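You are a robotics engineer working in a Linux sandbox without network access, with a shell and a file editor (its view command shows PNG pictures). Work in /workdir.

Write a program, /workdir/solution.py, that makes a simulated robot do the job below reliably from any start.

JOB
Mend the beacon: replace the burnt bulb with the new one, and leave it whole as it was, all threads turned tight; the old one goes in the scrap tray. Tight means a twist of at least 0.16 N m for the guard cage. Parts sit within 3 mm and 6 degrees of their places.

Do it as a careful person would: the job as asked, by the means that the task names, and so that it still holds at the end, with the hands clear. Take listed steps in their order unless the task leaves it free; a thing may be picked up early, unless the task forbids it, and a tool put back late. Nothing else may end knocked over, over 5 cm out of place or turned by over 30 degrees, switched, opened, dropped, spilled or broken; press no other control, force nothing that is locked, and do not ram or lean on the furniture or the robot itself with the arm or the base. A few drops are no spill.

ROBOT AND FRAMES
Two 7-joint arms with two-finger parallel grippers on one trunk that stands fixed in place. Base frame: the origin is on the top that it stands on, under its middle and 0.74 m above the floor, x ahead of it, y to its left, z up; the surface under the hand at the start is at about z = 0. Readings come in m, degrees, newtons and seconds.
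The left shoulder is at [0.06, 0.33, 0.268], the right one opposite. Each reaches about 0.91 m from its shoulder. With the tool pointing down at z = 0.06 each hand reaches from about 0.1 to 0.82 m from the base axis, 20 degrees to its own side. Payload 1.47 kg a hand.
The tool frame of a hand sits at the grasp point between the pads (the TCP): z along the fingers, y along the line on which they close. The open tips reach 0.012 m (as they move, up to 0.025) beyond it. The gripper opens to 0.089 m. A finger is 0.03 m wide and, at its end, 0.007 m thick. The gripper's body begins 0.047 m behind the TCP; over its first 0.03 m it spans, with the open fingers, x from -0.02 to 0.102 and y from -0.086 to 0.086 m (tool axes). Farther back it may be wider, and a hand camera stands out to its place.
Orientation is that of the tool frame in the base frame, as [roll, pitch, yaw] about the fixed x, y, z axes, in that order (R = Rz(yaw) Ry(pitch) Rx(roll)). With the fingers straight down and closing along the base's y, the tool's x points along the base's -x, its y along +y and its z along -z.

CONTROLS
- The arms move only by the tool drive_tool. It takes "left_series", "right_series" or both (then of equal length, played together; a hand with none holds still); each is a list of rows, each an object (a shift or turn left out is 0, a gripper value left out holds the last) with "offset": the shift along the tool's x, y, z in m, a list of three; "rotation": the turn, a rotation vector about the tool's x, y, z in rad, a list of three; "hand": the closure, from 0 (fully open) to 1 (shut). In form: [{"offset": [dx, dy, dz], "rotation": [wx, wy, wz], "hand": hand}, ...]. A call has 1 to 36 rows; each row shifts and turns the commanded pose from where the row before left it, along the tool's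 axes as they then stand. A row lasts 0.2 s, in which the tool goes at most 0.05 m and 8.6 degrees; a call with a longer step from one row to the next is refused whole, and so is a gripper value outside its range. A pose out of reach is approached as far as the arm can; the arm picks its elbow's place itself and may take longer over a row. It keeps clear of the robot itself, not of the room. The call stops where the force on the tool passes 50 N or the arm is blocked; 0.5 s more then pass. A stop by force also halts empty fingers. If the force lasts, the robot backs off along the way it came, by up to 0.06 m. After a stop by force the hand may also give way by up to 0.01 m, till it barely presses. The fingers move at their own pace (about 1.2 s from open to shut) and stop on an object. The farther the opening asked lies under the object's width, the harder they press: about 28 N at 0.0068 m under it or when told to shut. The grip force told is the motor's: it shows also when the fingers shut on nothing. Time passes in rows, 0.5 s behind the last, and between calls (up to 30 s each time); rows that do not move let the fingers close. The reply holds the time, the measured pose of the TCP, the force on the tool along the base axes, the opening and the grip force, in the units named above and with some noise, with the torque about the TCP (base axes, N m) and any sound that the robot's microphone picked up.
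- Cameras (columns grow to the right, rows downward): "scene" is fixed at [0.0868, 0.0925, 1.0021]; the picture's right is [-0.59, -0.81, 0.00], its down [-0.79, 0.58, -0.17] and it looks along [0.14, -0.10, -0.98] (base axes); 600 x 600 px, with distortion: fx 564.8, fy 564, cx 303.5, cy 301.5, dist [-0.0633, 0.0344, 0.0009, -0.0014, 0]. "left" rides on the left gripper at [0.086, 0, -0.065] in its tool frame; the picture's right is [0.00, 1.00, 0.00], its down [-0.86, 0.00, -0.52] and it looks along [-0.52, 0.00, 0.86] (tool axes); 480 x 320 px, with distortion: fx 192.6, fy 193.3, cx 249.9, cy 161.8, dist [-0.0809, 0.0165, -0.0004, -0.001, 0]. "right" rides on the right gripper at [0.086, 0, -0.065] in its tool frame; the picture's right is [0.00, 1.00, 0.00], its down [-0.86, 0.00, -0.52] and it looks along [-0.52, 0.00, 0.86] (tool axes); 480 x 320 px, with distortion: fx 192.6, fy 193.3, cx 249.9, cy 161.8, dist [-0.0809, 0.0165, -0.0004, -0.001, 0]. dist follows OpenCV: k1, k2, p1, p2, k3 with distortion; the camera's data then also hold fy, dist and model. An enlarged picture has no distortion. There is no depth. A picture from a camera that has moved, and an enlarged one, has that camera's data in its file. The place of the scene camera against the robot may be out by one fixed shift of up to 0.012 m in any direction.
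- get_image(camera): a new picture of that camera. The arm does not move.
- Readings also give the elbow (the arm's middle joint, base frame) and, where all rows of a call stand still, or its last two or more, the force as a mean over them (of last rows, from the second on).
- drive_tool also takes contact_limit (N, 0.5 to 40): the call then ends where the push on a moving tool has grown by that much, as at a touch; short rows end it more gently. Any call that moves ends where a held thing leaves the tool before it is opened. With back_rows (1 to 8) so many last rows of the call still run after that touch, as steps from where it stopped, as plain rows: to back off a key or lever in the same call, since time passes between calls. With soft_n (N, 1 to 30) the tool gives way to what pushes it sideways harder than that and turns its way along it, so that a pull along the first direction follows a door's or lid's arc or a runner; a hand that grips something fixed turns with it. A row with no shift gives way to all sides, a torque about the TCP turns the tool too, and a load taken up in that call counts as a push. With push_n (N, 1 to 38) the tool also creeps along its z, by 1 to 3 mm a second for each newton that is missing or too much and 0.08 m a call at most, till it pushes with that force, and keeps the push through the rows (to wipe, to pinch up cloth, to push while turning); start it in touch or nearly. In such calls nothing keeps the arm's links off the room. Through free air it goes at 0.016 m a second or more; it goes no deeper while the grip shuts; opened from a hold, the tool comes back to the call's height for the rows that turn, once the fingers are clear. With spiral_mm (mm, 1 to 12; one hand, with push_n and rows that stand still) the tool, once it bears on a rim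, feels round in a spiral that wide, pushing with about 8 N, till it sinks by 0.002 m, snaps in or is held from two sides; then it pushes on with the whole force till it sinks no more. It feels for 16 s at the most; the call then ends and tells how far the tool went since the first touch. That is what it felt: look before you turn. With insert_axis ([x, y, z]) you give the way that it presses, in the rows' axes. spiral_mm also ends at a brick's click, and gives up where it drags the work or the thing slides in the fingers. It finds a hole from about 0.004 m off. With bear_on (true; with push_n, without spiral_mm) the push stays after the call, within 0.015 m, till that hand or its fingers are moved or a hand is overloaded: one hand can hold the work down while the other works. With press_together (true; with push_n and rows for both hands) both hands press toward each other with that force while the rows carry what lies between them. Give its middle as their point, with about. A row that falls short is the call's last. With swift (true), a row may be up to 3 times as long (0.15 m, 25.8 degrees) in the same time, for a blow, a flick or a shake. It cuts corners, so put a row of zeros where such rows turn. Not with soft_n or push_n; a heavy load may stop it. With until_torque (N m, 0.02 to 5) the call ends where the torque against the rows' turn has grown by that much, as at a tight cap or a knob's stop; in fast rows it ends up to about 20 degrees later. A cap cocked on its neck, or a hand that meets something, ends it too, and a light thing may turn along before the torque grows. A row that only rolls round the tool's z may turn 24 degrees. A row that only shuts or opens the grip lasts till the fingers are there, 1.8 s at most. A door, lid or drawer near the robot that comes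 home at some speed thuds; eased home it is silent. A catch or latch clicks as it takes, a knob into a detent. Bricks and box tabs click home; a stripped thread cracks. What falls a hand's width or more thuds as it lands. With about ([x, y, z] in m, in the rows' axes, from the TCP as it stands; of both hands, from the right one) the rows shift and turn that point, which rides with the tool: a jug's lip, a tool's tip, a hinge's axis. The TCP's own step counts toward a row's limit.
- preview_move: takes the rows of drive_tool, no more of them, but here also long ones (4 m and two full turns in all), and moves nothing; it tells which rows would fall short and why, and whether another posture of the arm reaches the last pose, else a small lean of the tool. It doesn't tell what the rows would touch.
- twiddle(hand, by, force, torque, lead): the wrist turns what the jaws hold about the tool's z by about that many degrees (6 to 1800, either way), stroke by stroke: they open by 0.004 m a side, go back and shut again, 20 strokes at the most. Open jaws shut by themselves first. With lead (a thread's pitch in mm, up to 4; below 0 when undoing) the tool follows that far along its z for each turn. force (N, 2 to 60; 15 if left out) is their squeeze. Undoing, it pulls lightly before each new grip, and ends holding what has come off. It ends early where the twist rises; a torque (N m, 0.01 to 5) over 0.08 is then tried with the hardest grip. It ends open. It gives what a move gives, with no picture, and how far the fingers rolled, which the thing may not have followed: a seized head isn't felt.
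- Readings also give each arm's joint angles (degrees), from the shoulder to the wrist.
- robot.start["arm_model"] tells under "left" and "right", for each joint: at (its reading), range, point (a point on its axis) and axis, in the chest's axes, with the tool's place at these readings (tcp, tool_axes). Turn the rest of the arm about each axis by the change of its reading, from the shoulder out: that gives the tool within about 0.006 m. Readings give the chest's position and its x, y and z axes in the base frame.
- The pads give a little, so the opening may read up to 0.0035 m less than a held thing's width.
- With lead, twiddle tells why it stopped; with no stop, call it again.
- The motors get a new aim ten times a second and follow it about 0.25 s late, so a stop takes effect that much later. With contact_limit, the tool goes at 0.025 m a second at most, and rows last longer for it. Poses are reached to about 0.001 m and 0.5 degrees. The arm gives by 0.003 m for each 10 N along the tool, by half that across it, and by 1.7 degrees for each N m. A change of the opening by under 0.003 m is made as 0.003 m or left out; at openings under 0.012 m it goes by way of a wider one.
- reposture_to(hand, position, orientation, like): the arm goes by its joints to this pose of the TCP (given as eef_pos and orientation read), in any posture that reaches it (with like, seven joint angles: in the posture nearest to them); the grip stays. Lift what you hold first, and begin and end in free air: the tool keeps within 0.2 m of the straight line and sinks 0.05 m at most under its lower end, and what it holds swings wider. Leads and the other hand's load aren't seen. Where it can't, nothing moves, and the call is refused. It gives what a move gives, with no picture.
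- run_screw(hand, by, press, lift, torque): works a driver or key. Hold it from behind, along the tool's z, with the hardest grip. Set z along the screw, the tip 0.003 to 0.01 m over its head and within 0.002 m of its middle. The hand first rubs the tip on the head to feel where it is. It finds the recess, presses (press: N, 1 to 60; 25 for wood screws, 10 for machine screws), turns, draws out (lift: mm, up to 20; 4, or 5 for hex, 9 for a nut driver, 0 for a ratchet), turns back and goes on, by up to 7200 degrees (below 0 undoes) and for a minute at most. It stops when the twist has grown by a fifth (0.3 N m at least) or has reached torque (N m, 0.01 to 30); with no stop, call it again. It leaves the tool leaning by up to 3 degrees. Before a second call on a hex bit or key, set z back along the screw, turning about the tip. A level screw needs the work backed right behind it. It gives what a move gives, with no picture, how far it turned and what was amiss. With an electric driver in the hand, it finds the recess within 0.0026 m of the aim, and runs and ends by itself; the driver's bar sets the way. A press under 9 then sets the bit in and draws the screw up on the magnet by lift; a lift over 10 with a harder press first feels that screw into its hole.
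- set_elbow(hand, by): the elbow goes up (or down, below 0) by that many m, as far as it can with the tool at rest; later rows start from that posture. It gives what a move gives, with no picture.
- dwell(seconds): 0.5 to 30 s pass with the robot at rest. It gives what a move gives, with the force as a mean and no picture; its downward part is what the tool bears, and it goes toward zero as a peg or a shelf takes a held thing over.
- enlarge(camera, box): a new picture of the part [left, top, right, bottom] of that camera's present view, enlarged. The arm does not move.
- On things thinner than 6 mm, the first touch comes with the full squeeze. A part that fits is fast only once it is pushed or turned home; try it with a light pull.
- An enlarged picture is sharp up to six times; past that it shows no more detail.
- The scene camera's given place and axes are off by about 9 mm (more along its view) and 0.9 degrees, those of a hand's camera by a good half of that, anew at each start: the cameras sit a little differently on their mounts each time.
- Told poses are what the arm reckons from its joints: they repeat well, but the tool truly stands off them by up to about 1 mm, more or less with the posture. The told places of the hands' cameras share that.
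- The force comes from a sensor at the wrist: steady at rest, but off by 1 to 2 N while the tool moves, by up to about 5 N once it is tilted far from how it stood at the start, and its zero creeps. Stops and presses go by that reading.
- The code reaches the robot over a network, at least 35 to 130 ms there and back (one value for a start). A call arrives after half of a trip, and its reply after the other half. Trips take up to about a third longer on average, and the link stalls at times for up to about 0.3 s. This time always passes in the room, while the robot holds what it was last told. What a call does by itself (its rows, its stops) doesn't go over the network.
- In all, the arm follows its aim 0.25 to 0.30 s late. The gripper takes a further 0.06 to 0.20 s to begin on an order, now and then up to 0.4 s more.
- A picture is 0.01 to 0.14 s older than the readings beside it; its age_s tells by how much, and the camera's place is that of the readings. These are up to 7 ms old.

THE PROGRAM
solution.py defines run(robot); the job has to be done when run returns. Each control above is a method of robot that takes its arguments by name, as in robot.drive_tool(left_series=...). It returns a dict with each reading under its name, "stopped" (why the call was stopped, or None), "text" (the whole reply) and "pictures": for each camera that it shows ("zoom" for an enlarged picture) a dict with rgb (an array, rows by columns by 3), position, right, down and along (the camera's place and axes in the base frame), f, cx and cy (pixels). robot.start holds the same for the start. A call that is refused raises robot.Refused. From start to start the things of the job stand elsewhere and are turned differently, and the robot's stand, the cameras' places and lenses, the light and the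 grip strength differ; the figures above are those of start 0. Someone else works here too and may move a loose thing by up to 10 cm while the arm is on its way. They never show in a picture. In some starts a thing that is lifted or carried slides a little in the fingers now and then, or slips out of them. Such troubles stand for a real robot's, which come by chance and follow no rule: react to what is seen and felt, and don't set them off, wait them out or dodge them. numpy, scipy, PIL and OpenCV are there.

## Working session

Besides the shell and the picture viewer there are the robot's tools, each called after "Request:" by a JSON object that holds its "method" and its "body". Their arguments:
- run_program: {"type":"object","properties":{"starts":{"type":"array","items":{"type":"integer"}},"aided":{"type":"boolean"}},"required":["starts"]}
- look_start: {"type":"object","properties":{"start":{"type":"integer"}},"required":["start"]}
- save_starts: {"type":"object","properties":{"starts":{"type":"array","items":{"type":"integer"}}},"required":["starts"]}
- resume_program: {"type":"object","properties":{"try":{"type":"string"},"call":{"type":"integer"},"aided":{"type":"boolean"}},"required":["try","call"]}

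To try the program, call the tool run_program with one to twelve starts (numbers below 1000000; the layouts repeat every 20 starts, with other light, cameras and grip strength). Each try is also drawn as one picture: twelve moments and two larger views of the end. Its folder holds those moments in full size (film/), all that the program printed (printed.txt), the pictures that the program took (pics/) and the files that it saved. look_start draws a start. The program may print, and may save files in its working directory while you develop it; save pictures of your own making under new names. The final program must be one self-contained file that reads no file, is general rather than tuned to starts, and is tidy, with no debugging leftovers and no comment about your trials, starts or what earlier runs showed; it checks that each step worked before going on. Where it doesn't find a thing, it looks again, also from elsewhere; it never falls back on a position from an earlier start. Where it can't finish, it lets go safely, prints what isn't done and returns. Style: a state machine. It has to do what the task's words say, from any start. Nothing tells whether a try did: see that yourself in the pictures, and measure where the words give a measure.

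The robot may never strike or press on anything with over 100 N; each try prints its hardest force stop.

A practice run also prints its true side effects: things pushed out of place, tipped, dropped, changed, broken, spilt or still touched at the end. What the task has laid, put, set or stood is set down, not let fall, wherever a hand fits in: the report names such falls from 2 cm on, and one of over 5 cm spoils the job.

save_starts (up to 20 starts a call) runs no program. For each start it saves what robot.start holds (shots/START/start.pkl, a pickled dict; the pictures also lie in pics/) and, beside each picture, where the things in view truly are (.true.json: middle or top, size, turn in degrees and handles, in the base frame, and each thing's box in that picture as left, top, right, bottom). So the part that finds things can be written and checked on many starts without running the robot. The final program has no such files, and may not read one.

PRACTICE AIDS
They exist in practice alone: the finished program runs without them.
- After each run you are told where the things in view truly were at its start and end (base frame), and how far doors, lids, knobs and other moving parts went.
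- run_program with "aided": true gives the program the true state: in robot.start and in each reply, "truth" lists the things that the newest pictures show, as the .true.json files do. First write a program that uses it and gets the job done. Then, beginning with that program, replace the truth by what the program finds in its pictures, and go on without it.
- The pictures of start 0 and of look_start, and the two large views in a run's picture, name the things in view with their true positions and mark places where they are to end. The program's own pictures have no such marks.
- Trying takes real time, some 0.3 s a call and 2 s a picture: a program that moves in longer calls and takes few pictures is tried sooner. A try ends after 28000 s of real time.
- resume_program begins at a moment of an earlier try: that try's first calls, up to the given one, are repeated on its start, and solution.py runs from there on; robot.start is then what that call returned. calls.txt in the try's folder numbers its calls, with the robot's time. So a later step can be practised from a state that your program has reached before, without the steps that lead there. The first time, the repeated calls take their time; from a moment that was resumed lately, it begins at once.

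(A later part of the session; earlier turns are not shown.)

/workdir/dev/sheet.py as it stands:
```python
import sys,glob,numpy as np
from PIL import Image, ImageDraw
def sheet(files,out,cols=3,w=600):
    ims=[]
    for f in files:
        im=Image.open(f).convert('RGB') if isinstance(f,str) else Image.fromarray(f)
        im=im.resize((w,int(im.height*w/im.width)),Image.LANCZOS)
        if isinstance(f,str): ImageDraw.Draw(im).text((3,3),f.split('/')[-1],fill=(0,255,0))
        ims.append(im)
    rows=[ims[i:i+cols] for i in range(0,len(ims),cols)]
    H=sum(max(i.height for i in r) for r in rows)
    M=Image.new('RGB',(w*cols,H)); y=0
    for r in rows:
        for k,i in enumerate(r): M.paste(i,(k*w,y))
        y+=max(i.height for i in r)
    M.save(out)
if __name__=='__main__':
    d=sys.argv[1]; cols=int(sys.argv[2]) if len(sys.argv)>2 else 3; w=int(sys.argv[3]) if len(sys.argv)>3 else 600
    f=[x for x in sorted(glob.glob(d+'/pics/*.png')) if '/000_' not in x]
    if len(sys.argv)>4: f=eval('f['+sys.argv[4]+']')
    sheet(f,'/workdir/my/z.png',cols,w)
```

View /workdir/my/z.png

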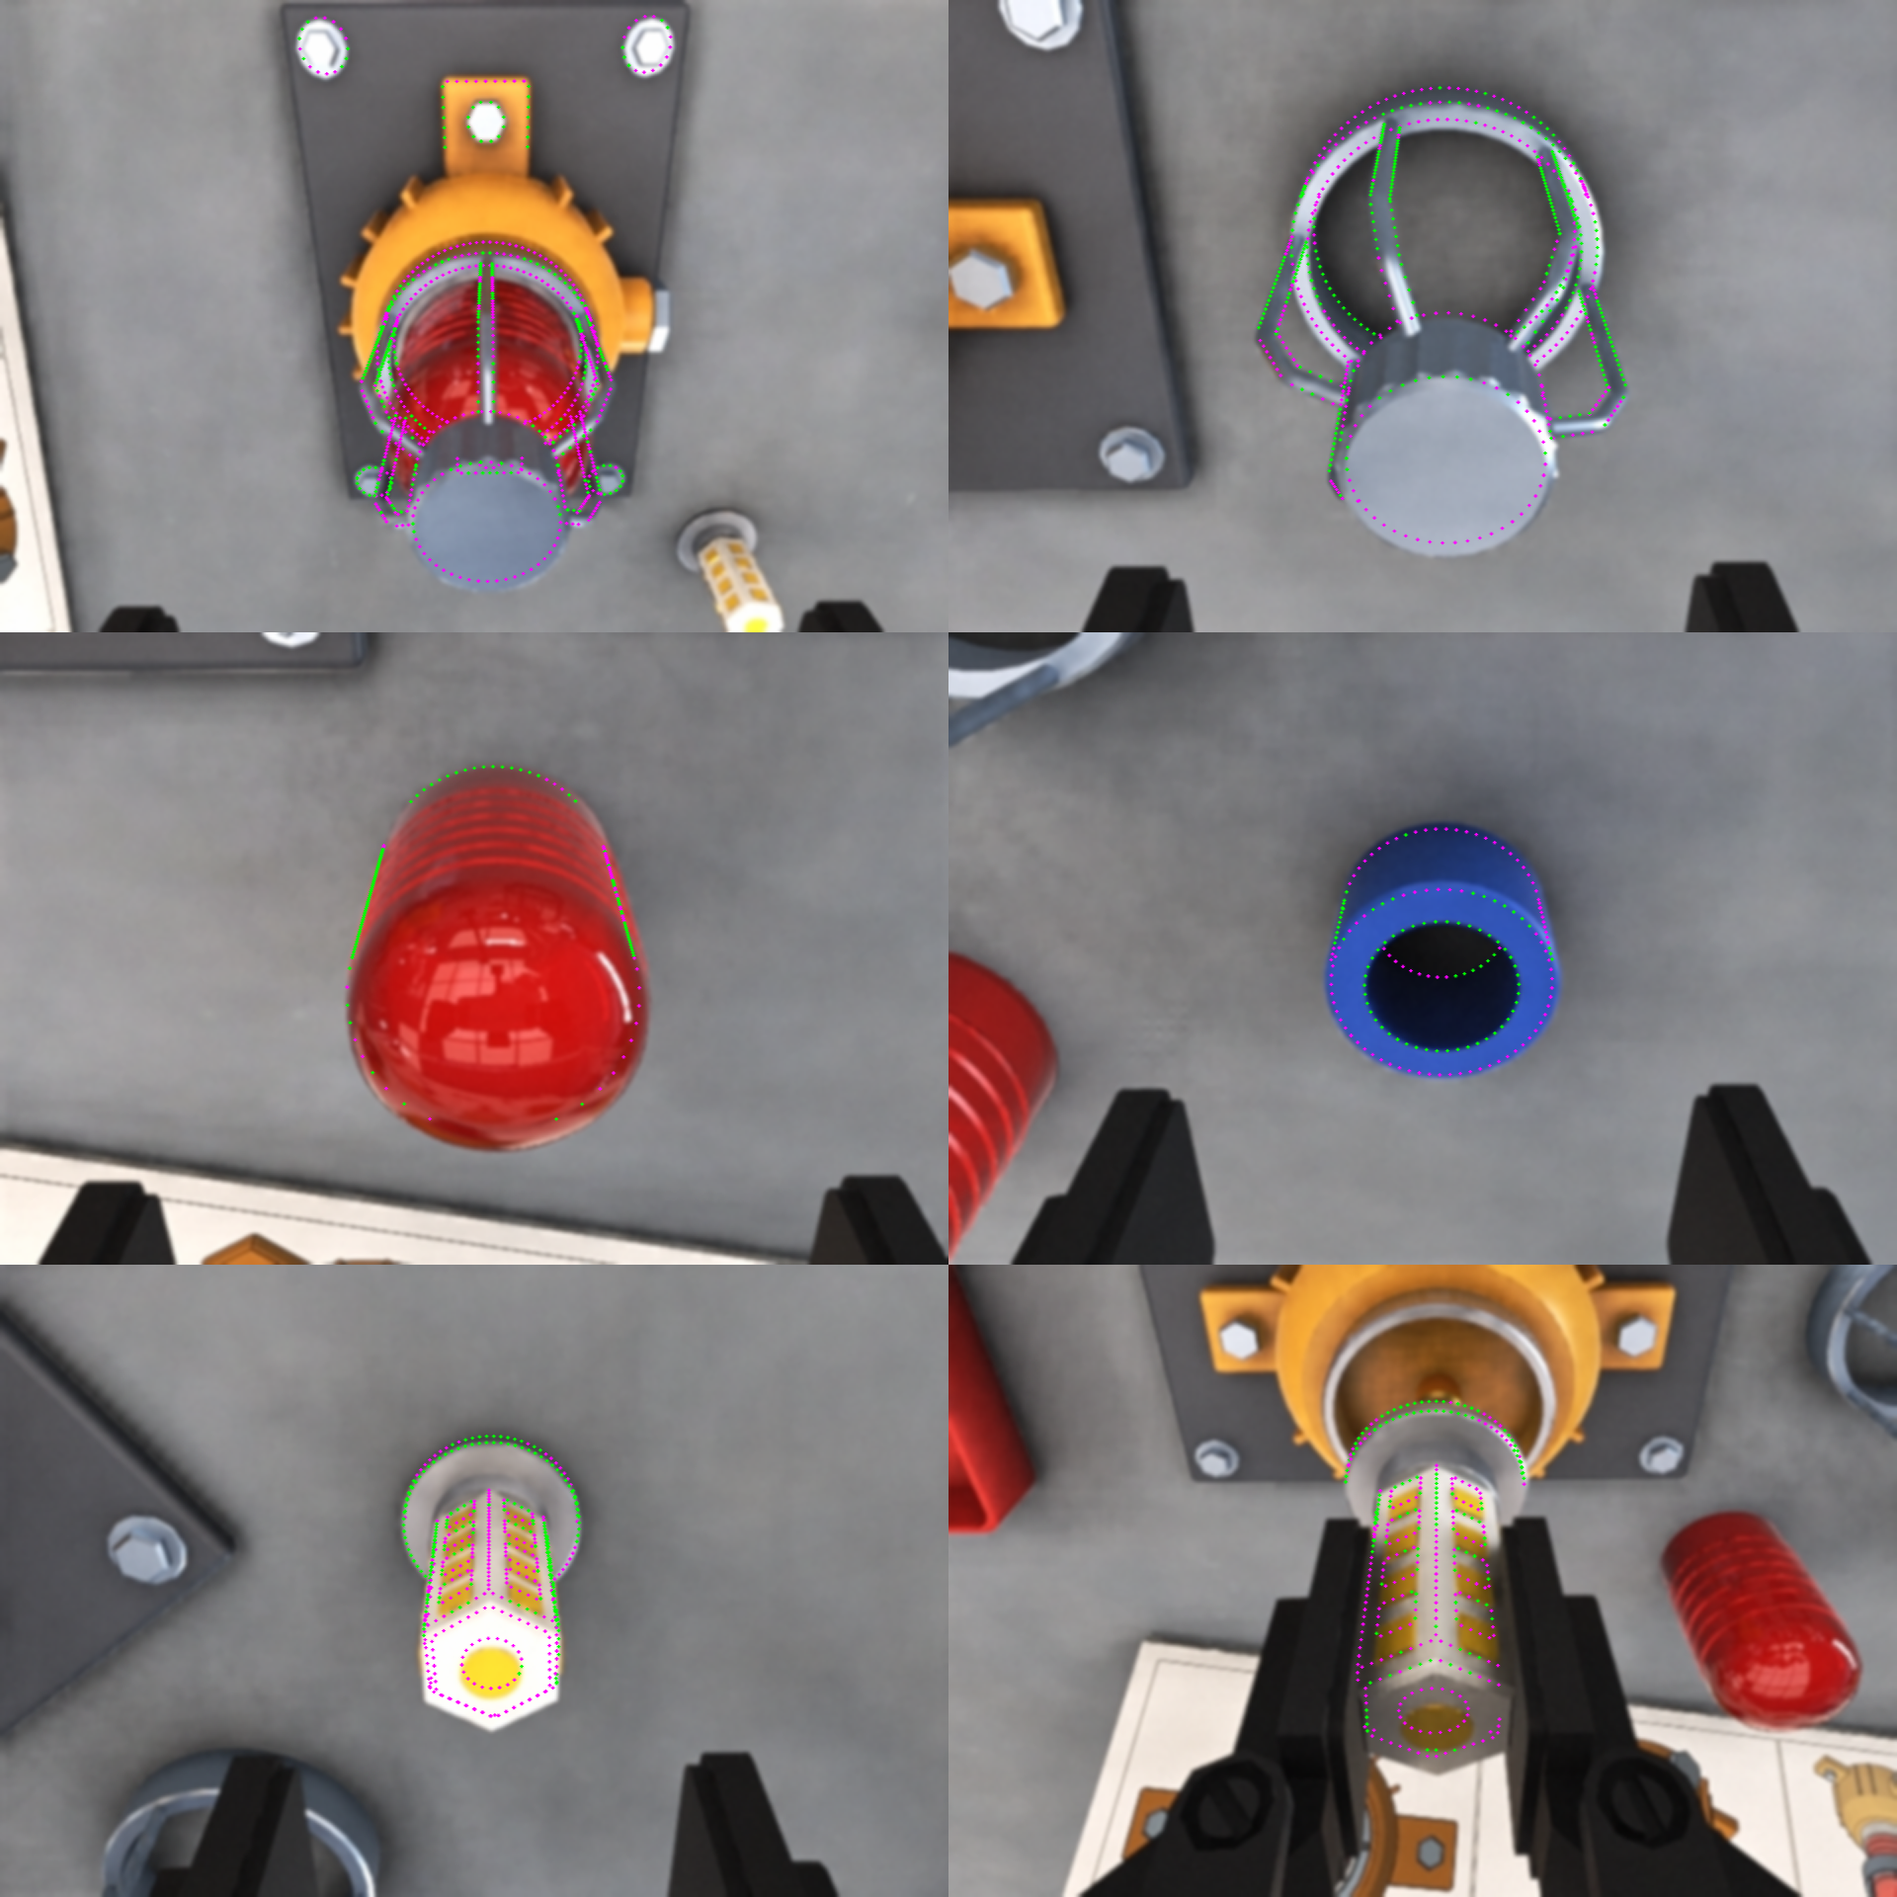

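```bash
cd /workdir; ls; ls dev src runs; cat src/a_geometry.py src/b_shapes.py
```

```text
dev
my
pics
runs
shots
solution.py
src
start0
dev:
e1.py
e10.py
e11.py
e2.py
e3.py
e4.py
e5.py
e6.py
e7.py
e8.py
e9.py
mk.sh
models.py
rect.py
sheet.py
t1.py
vlib.py
xlib.py

runs:
002_start1
003_start5
004_start0
005_start0
006_start0
007_start0
008_start0
009_start0
010_start0
011_start0
012_start0
013_start1
013_start2
014_start10
014_start11
014_start12
014_start3
014_start4
014_start5
014_start6
014_start7
014_start8
014_start9
015_start7

src:
a_geometry.py
b_shapes.py
c_vision.py
import itertools

import cv2
import numpy as np
from scipy.spatial.transform import Rotation

MM = 0.001
UP = np.array([0.0, 0.0, 1.0])


# ---------------------------------------------------------------- geometry

def unit(v):
    return v / np.maximum(np.linalg.norm(v, axis=-1, keepdims=True), 1e-12)


def frame(position=(0, 0, 0), rotation=None):
    """A 4 x 4 pose."""
    pose = np.eye(4)
    pose[:3, 3] = position
    if rotation is not None:
        pose[:3, :3] = rotation
    return pose


def inverse(pose):
    return frame(-pose[:3, :3].T @ pose[:3, 3], pose[:3, :3].T)


def apply(pose, points):
    return np.asarray(points) @ pose[:3, :3].T + pose[:3, 3]


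def turn(axis, degrees):
    return Rotation.from_euler(axis, degrees, degrees=True).as_matrix()


def twist(x):
    """The pose for a shift x[:3] and a rotation vector x[3:]."""
    return frame(x[:3], Rotation.from_rotvec(x[3:6]).as_matrix())


def shifted(pose, shift):
    return frame(shift) @ pose


def bearing(v):
    return np.degrees(np.arctan2(v[1], v[0]))


def wrap(angle, period=360):
    return (angle + period / 2) % period - period / 2


def angle_between(a, b):
    return np.degrees(np.arccos(np.clip(unit(a) @ unit(b), -1, 1)))


def grid(*ranges):
    return np.array(list(itertools.product(*ranges)), float)


def span(half, step):
    return np.arange(-round(half / step), round(half / step) + 1) * step


# ---------------------------------------------------------------- shapes

class Shape:
    """The edges and solids of a thing, given in mm in its own frame."""

    def __init__(self, spacing=2.0):
        self.spacing = spacing
        self.creases, self.wires, self.skins, self.solids = [], [], [], []

    def _samples(self, corners):
        corners = np.array(corners, float)
        for a, b in zip(corners, corners[1:]):
            n = max(1, round(np.linalg.norm(b - a) / self.spacing))
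            for k in range(n):
                yield np.r_[(a + (b - a) * (k + 0.5) / n) * MM, unit(b - a)]

    def path(self, corners):
        self.creases += self._samples(corners)

    def wire(self, corners, radius):
        self.wires += [np.r_[s, radius * MM] for s in self._samples(corners)]

    def ring(self, radius, z, centre=(0, 0), sides=None, phase=0):
        """A level circle, or a polygon with this radius to its corners."""
        sides = sides or max(16, round(2 * np.pi * radius / self.spacing))
        angles = np.radians(phase + np.linspace(0, 360, sides + 1))
        self.path([(centre[0] + radius * np.cos(a), centre[1] + radius * np.sin(a), z) for a in angles])

    def skin(self, profile):
        """A turned surface, as (radius, z) upward, whose outline shows."""
        self.skins += self._samples([(r, 0, z) for r, z in profile])

    def solid(self, profile, bore=0.0):
        """A turned body, as (radius, z) upward, which hides what is behind it."""
        self.solids.append((np.array(profile, float) * MM, bore * MM))

    def hides(self, points, eye):
        """Which of the points the solids hide from the eye."""
        steps = np.r_[1, 2, 3, np.arange(5, 100, 3)] * MM
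        rays = points[:, None] + steps[:, None] * unit(eye - points)[:, None]
        radius, z = np.hypot(rays[..., 0], rays[..., 1]), rays[..., 2]
        hidden = np.zeros(len(points), bool)
        for profile, bore in self.solids:
            outer = np.interp(z, profile[:, 1], profile[:, 0], left=0, right=0)
            hidden |= ((radius < outer - 0.3 * MM) & (radius > bore + 0.3 * MM)).any(axis=1)
        return hidden

    def edges(self, eye):
        """Points and directions of the edges, and which of them show from the eye."""
        creases = np.reshape(self.creases, (-1, 6))
        found = [(creases[:, :3], creases[:, 3:], np.ones(len(creases), bool))]
        wires, skins = np.reshape(self.wires, (-1, 7)), np.reshape(self.skins, (-1, 6))
        across = unit(np.cross(wires[:, 3:6], eye - wires[:, :3])) * wires[:, 6:]
        r, z, normal_r, normal_z = skins[:, 0], skins[:, 2], skins[:, 5], -skins[:, 3]
        cosine = (normal_r * r - normal_z * (eye[2] - z)) / (normal_r * np.hypot(*eye[:2]) + 1e-9)
        for side in (-1, 1):
            found.append((wires[:, :3] + side * across, wires[:, 3:6], np.ones(len(wires), bool)))
            a = np.arctan2(eye[1], eye[0]) + side * np.arccos(np.clip(cosine, -1, 1))
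            points = np.c_[r * np.cos(a), r * np.sin(a), z]
            normals = np.c_[normal_r * np.cos(a), normal_r * np.sin(a), normal_z]
            found.append((points, unit(np.cross(normals, eye - points)), np.abs(cosine) < 1))
        points, directions, valid = (np.concatenate(column) for column in zip(*found))
        return points, directions, valid & ~self.hides(points, eye)
```

```bash
cd /workdir; cat src/c_vision.py; cat dev/vlib.py dev/models.py dev/t1.py
```

```text
# ---------------------------------------------------------------- vision

def finger_boxes(opening):
    """Corners (low, high) of boxes round the fingers and the palm, in the tool frame."""
    half, tip = opening / 2, finger_reach(opening)
    boxes = [((-0.025, -0.09, -0.2), (0.022, 0.09, -0.045))]
    for side in (-1, 1):
        for depth, inner, outer, top, bottom in ((0.017, half - 0.0007, half + 0.009, -0.1, tip + 0.001),
                                                 (0.017, half, half + 0.017, -0.1, tip - 0.012),
                                                 (0.02, half, half + 0.03, -0.1, tip - 0.036),
                                                 (0.02, half, 0.09, -0.1, tip - 0.05)):
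            low, high = sorted((side * inner, side * outer))
            boxes.append(((-depth, low, top), (depth, high, bottom)))
    return np.array(boxes)


def finger_reach(opening):
    """How far the tips stand beyond the TCP; their links swing as they close."""
    return np.sqrt(0.055 ** 2 - (opening / 2 - 0.009) ** 2) - 0.030


class View:
    """An undistorted picture from a hand's camera, with the hand's pose and opening."""

    def __init__(self, picture, mount, tool, opening):
        self.told = frame(picture["position"], np.column_stack([picture[k] for k in ("right", "down", "along")]))
        self.mount, self.tool, self.opening = mount, tool, opening
        self.focal, self.centre = picture["f"], np.array([picture["cx"], picture["cy"]])
        self.rgb = cv2.GaussianBlur(picture["rgb"].astype(np.float32), (0, 0), 0.9)
        self.size = np.array(self.rgb.shape[1::-1])
        self.gradients = [cv2.Sobel(self.rgb, cv2.CV_32F, *order, scale=1 / 8) for order in ((1, 0), (0, 1))]
        self.faintest = max(2.0, 2.5 * np.median(np.linalg.norm(np.dstack(self.gradients), axis=2)))
        self._edge_distances = None

    @property
    def pose(self):
        return self.told @ self.mount

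    def pixels(self, points):
        """Pixels of points given in the camera's frame."""
        return self.centre + self.focal * points[..., :2] / np.maximum(points[..., 2:], 1e-3)

    def project(self, points):
        return self.pixels(apply(inverse(self.pose), points))

    def on_level(self, pixels, z):
        """Where the rays through the pixels meet the level z."""
        pixels = np.asarray(pixels, float)
        rays = np.concatenate([(pixels - self.centre) / self.focal, np.ones_like(pixels[..., :1])], -1)
        rays = rays @ self.pose[:3, :3].T
        return self.pose[:3, 3] + rays * (z - self.pose[2, 3]) / np.minimum(rays[..., 2:], -1e-3)

    def inside(self, pixels):
        return ((pixels > 2) & (pixels < self.size - 3)).all(axis=-1)

    def behind_fingers(self, points):
        to_tool = inverse(self.tool)
        eye = apply(to_tool, self.pose[:3, 3])
        rays = apply(to_tool, points) - eye
        cuts = (finger_boxes(self.opening) - eye)[:, :, None] / np.where(rays == 0, 1e-9, rays)
        enter, leave = cuts.min(axis=1).max(axis=-1), cuts.max(axis=1).min(axis=-1)
        return ((enter < leave) & (enter < 1) & (leave > 0)).any(axis=0)

    def edge_distances(self):
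        """For each of eight directions, the distance in pixels to the nearest edge with that normal."""
        if self._edge_distances is None:
            channel = np.hypot(*self.gradients).argmax(axis=2)[..., None]
            dx, dy = (np.take_along_axis(g, channel, 2)[..., 0] for g in self.gradients)
            edges = cv2.Canny((dx * 32).astype(np.int16), (dy * 32).astype(np.int16),
                              24 * self.faintest, 40 * self.faintest, L2gradient=True) > 0
            normal = np.degrees(np.arctan2(dy, dx))
            self._edge_distances = np.array([
                cv2.distanceTransform((~(edges & (np.abs(wrap(normal - 22.5 * k, 180)) < 22))).astype(np.uint8),
                                      cv2.DIST_L2, 3) for k in range(8)])
        return self._edge_distances

    def outline(self, shape, pose, others=()):
        """The shape's edges at this pose: own-frame points, pixels, picture normals, which are in sight."""
        eye = self.pose[:3, 3]
        points, directions, seen = shape.edges(apply(inverse(pose), eye))
        world = apply(pose, points)
        pixels = self.project(world)
        along = self.project(apply(pose, points + 1e-4 * directions)) - pixels
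        seen &= self.inside(pixels) & ~self.behind_fingers(world)
        for other, place in others:
            seen &= ~other.hides(apply(inverse(place), world), apply(inverse(place), eye))
        return points, pixels, unit(along[:, ::-1] * [1, -1]), seen

    def nearest_edges(self, pixels, normals, reach):
        """Distance along each normal to the best edge within reach, and that edge's weight (0 for none)."""
        steps = span(reach + 1, 0.5)
        line = (pixels[:, None] + steps[:, None] * normals[:, None]).astype(np.float32)
        dx, dy = (cv2.remap(g, line[..., 0], line[..., 1], cv2.INTER_LINEAR) for g in self.gradients)
        nx, ny = normals[:, 0, None, None], normals[:, 1, None, None]
        across, along = np.linalg.norm(dx * nx + dy * ny, axis=2), np.linalg.norm(dx * ny - dy * nx, axis=2)
        before, here, after = across[:, :-2], across[:, 1:-1], across[:, 2:]
        peak = (here >= before) & (here > after) & (here > self.faintest) & (here > 2 * along[:, 1:-1])
        weight = peak * here / (here + 3 * self.faintest)
        best = np.arange(len(pixels)), (weight * np.exp(-(steps[1:-1] / reach) ** 2)).argmax(axis=1)
        curvature = np.minimum(before[best] - 2 * here[best] + after[best], -1e-6)
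        return steps[1:-1][best[1]] + np.clip(0.25 * (before[best] - after[best]) / curvature, -0.5, 0.5), weight[best]

    def pixel_size(self, point):
        return np.linalg.norm(point - self.pose[:3, 3]) / self.focal

    def support(self, shape, pose, others=()):
        """The share of the shape's edges that the picture shows at this pose."""
        _, pixels, normals, seen = self.outline(shape, pose, others)
        if seen.sum() < 12:
            return 0.0
        reach = max(1.0, 0.5 * MM / self.pixel_size(pose[:3, 3]))
        offset, weight = self.nearest_edges(pixels[seen], normals[seen], reach)
        return np.mean((weight > 0) & (np.abs(offset) < reach))

    def scan(self, shape, poses, shifts, tolerance, others=()):
        """Tries every pose with every shift; gives (score, pose) of each pose's best shift, best first."""
        results = []
        for pose in poses:
            points, _, normals, seen = self.outline(shape, pose, others)
            chosen = np.flatnonzero(seen)[::max(1, seen.sum() // 110)]
            if len(chosen) < 12:
                continue
            bins = np.round(np.degrees(np.arctan2(normals[chosen, 1], normals[chosen, 0])) / 22.5).astype(int) % 8
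            pixels = self.project(apply(pose, points[chosen]) + shifts[:, None])
            u, v = np.moveaxis(np.clip(np.round(pixels), 0, self.size - 1).astype(int), -1, 0)
            reach = max(2.0, tolerance / self.pixel_size(pose[:3, 3]))
            scores = (np.maximum(0, 1 - (self.edge_distances()[bins, v, u] / reach) ** 2) * self.inside(pixels))
            scores = scores.mean(axis=1)
            results.append((scores.max(), shifted(pose, shifts[scores.argmax()])))
        return sorted(results, key=lambda result: -result[0])


def adjust(sights, spread, reaches, others=()):
    """Fits parameters x, expected within `spread` of zero, so that the edges of shapes meet those in pictures.

    Each sight is (view, shape, place); place(x) gives the shape's pose and the camera's mount.
    """
    x = np.zeros(len(spread))
    for reach in reaches:
        terms = []
        for view, shape, place in sights:
            pose, view.mount = place(x)
            points, pixels, normals, seen = view.outline(shape, pose, others)
            if not seen.any():
                continue
            points, pixels, normals = points[seen], pixels[seen], normals[seen]
            size = view.pixel_size(pose[:3, 3])
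            within = max(1.5, reach / size)
            offset, weight = view.nearest_edges(pixels, normals, within)
            slopes = []
            for nudge in np.eye(len(x)) * 1e-5:
                moved, mount = place(x + nudge)
                slopes.append(((view.pixels(apply(inverse(view.told @ mount) @ moved, points)) - pixels)
                               * normals).sum(axis=1) / 1e-5)
            noise = 0.8 + 0.5 * MM / size
            terms.append(np.c_[np.transpose(slopes), offset, weight / noise ** 2, np.full(len(offset), within)])
        if not terms:
            break
        terms = np.vstack(terms)
        slopes, (offset, weight, within) = terms[:, :-3], terms[:, -3:].T
        step = np.zeros(len(x))
        for _ in range(4):
            robust = weight / (1 + (2.5 * (offset - slopes @ step) / within) ** 2)
            step = np.linalg.solve(slopes.T @ (robust[:, None] * slopes) + np.diag(1 / np.square(spread)),
                                   slopes.T @ (robust * offset) - x / np.square(spread))
        x += step
    return x


COARSE = np.array([5, 4, 3, 2, 1.5, 1, 1, 0.7]) * MM
FINE = np.array([2, 1.5, 1, 1, 0.7, 0.6]) * MM


def refine(views, shape, pose, spread, about=None, reaches=FINE, others=()):
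    """Fits a pose; spread is how far it may shift (mm) and turn (degrees) along the axes of the frame `about`."""
    about = frame(pose[:3, 3]) if about is None else about
    local = inverse(about) @ pose
    sights = [(view, shape, lambda x, mount=view.mount: (about @ twist(x) @ local, mount)) for view in views]
    x = adjust(sights, np.r_[np.multiply(spread[:3], MM), np.radians(spread[3:])], reaches, others)
    pose = about @ twist(x) @ local
    return pose, np.mean([view.support(shape, pose, others) for view in views])


import sys,pickle,glob,os
for f in ('a_geometry','b_shapes','c_vision'): exec(open(f'/workdir/src/{f}.py').read())
np.set_printoptions(precision=2,suppress=True,linewidth=200)
from sheet import sheet
def load(d): return pickle.load(open(f'/workdir/runs/{d}/shots.pkl','rb'))
def mkview(s,mount=None,h='left'):
    st=s['state']; p=list(s['pics'].values())[0]
    tool=frame(st[h+'_eef_pos'],Rotation.from_euler('xyz',st[h+'_orientation'],degrees=True).as_matrix())
    return View(p,np.eye(4) if mount is None else mount,tool,st[h+'_gripper_width'])
def truth(s): return {t['name']:t for t in s['truth'] if 'centre' in t}
def draw(view,items,k=2,others=()):
    im=cv2.resize(np.clip(view.rgb,0,255).astype(np.uint8),None,fx=k,fy=k,interpolation=cv2.INTER_CUBIC)
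    for shape,pose in items:
        P,px,n,seen=view.outline(shape,pose,others)
        if not seen.any(): continue
        r=max(1.0,0.5*MM/view.pixel_size(pose[:3,3]))
        o,w=view.nearest_edges(px[seen],n[seen],r)
        for q,ok in zip(px[seen],(w>0)&(abs(o)<r)):
            cv2.circle(im,tuple(np.round(((q+0.5)*k-0.5)*8).astype(int).tolist()),9,(0,255,0) if ok else (255,0,255),-1,cv2.LINE_AA,3)
    return im
D0=dict(px=97,py=66,pz=5,wx=85,wy=53,wr=8,wz=6,lx=75,ly=14,lz=15,bx=63.5,br=6.6,bz=20,
 b0=51,b1=50,b2=47.5,b3=42,nro=29.5,nri=27,nz=70,pinr=4.6,pinz=70,
 cro=34,cri=30.5,crz=13,cw=32,cwz=63,cw2=26,cwz2=76,cwz3=81,cwr=1.6,kr=16.2,ktr=15,kz0=77,
 dr=25.3,dr0=24.7,dz=56,dr1=23.5,dr2=19.5,dr3=12.5,
 oro=20.5,ori=14,otr=20,
 fr=19,fz=4,hr=12.5,hz0=13,hz1=56,htr=11,yr=5,lw=3.2,lr=11.4,l0=19,lp=10,lh=3.2)
def base(D,neck=False):
    s=Shape(3.0); g=lambda k:D[k]
    s.path([(a*g('px'),b*g('py'),g('pz')) for a,b in ((1,1),(-1,1),(-1,-1),(1,-1),(1,1))]) if 0 else None
    for a in (-1,1):
        for b in (-1,1): s.ring(g('wr'),g('wz'),(a*g('wx'),b*g('wy')))
        s.path([(a*54,-g('ly'),g('lz')),(a*g('lx'),-g('ly'),g('lz')),(a*g('lx'),g('ly'),g('lz')),(a*54,g('ly'),g('lz'))])
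        s.ring(g('br'),g('bz'),(a*g('bx'),0),6,30)
    prof=[(g('b0'),8),(g('b1'),38),(g('b2'),48),(g('b3'),57.5)]
    s.solid([(54,0),(54,38),(49,48),(43,57.5)])
    if neck:
        s.ring(g('nro'),g('nz')); s.ring(g('nri'),g('nz')); s.solid([(30,57),(30,69.5)],27)
    return s
def cage(D):
    s=Shape(); g=lambda k:D[k]
    s.ring(g('cro'),0); s.ring(g('cro'),g('crz')); s.ring(g('cri'),g('crz')); s.ring(g('cri'),0); s.skin([(g('cro'),0),(g('cro'),g('crz'))])
    s.solid([(g('cro'),0.3),(g('cro'),g('crz')-0.3)],g('cri'))
    for a in np.radians(np.arange(0,360,60)):
        s.wire([(r*np.cos(a),r*np.sin(a),z) for r,z in ((g('cw'),16),(g('cw'),g('cwz')),(g('cw2'),g('cwz2')),(17,g('cwz3')))],g('cwr'))
    s.ring(g('ktr'),96); s.ring(g('kr'),g('kz0')); s.skin([(g('kr'),g('kz0')),(g('kr'),95)]); s.solid([(g('kr'),g('kz0')+0.3),(g('kr'),94.7),(g('ktr'),95.7)])
    return s
def dome(D):
    s=Shape(1.0); g=lambda k:D[k]
    from scipy.interpolate import CubicSpline
    K=np.array([(g('dr'),g('dz')),(g('dr1'),63),(g('dr2'),68),(g('dr3'),72),(0,74)])
    t=np.r_[0,7.3,13.7,21.8,34.5]; c=CubicSpline(t,K,bc_type=((1,[0,1]),(1,[-1,0])))(np.linspace(0,34.5,36))
    prof=[(g('dr'),2)]+[tuple(q) for q in c]
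    s.skin(prof); s.spacing=2.0; s.ring(g('dr0'),0); s.solid([(g('dr0'),0.3)]+prof)
    return s
def collar(D):
    s=Shape(); g=lambda k:D[k]
    s.ring(g('oro'),0.3); s.ring(g('otr'),25.7); s.ring(g('ori'),26); s.ring(g('ori'),0); s.skin([(g('oro'),1),(g('oro'),25)]); s.solid([(g('oro'),0.5),(g('oro'),25.3)],g('ori'))
    return s
def bulb(D):
    s=Shape(1.5); g=lambda k:D[k]
    s.ring(g('fr'),0); s.ring(g('fr'),g('fz')); s.solid([(g('fr'),0.3),(g('fr'),g('fz')-0.3)])
    s.ring(g('yr'),58); s.ring(g('htr'),58,sides=6,phase=30); s.ring(g('hr'),g('hz1'),sides=6,phase=30)
    for a in range(0,360,60):
        R=turn('z',a+30); s.path([R@[g('hr'),0,z] for z in (g('hz0'),g('hz1'))]); R=turn('z',a)
        for k in range(4):
            z=g('l0')+k*g('lp'); w,h=g('lw'),g('lh')
            s.path([R@[g('lr'),y,z+dz] for y,dz in ((-w,-h),(w,-h),(w,h),(-w,h),(-w,-h))])
    s.solid([(11.5,3),(11.5,56),(9.5,57.7)])
    return s
from vlib import *
exec(open('models.py').read())
S=load('014_start7'); c=truth(S[0])['guard cage']['centre']
B=frame([c[0],c[1],0],turn('z',-90)); D=D0
V=[mkview(s) for s in S if s['tag']=='calib']
b,cg=base(D),cage(D)
pl=lambda x:(frame([x[6],x[7],0])@B@frame((0,0,0),turn('z',np.degrees(x[8]))),twist(x[:6]))
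pc=lambda x:(pl(x)[0]@frame([0,0,0.058]),twist(x[:6]))
import time;t=time.time()
x=adjust([(v,b,pl) for v in V],[0.005]*3+[0.01]*3+[0.005,0.005,0.03],np.r_[12,10,8,6,4,3,2,1]*MM); print(x*1000,time.time()-t)
M=twist(x[:6]); Bp=pl(x)[0]
for v in V: v.mount=M
ims=[draw(V[1],[(b,Bp),(cg,pc(x)[0])])]
for tag,n,f in (('look guard cage','guard cage',cage),('look beacon dome','beacon dome',dome),('look holding collar','holding collar',collar),('look bulb','bulb',bulb),('carried bulb','bulb',bulb)):
    s=[s for s in S if s['tag']==tag][-1]; v=mkview(s,M); t=truth(s)[n]; sh=f(D)
    P=frame([*t['centre'][:2],t['centre'][2]-t['size'][2]/2],turn('z',t['yaw']))
    Q,q=refine([v],sh,P,[3,3,0.01 if 'look' in tag else 2,0.01,0.01,5]); print(n,(Q-P)[:3,3]*1000,q)
    ims.append(draw(v,[(sh,Q)]))
sheet(ims,'/workdir/my/z.png',2,960)
```

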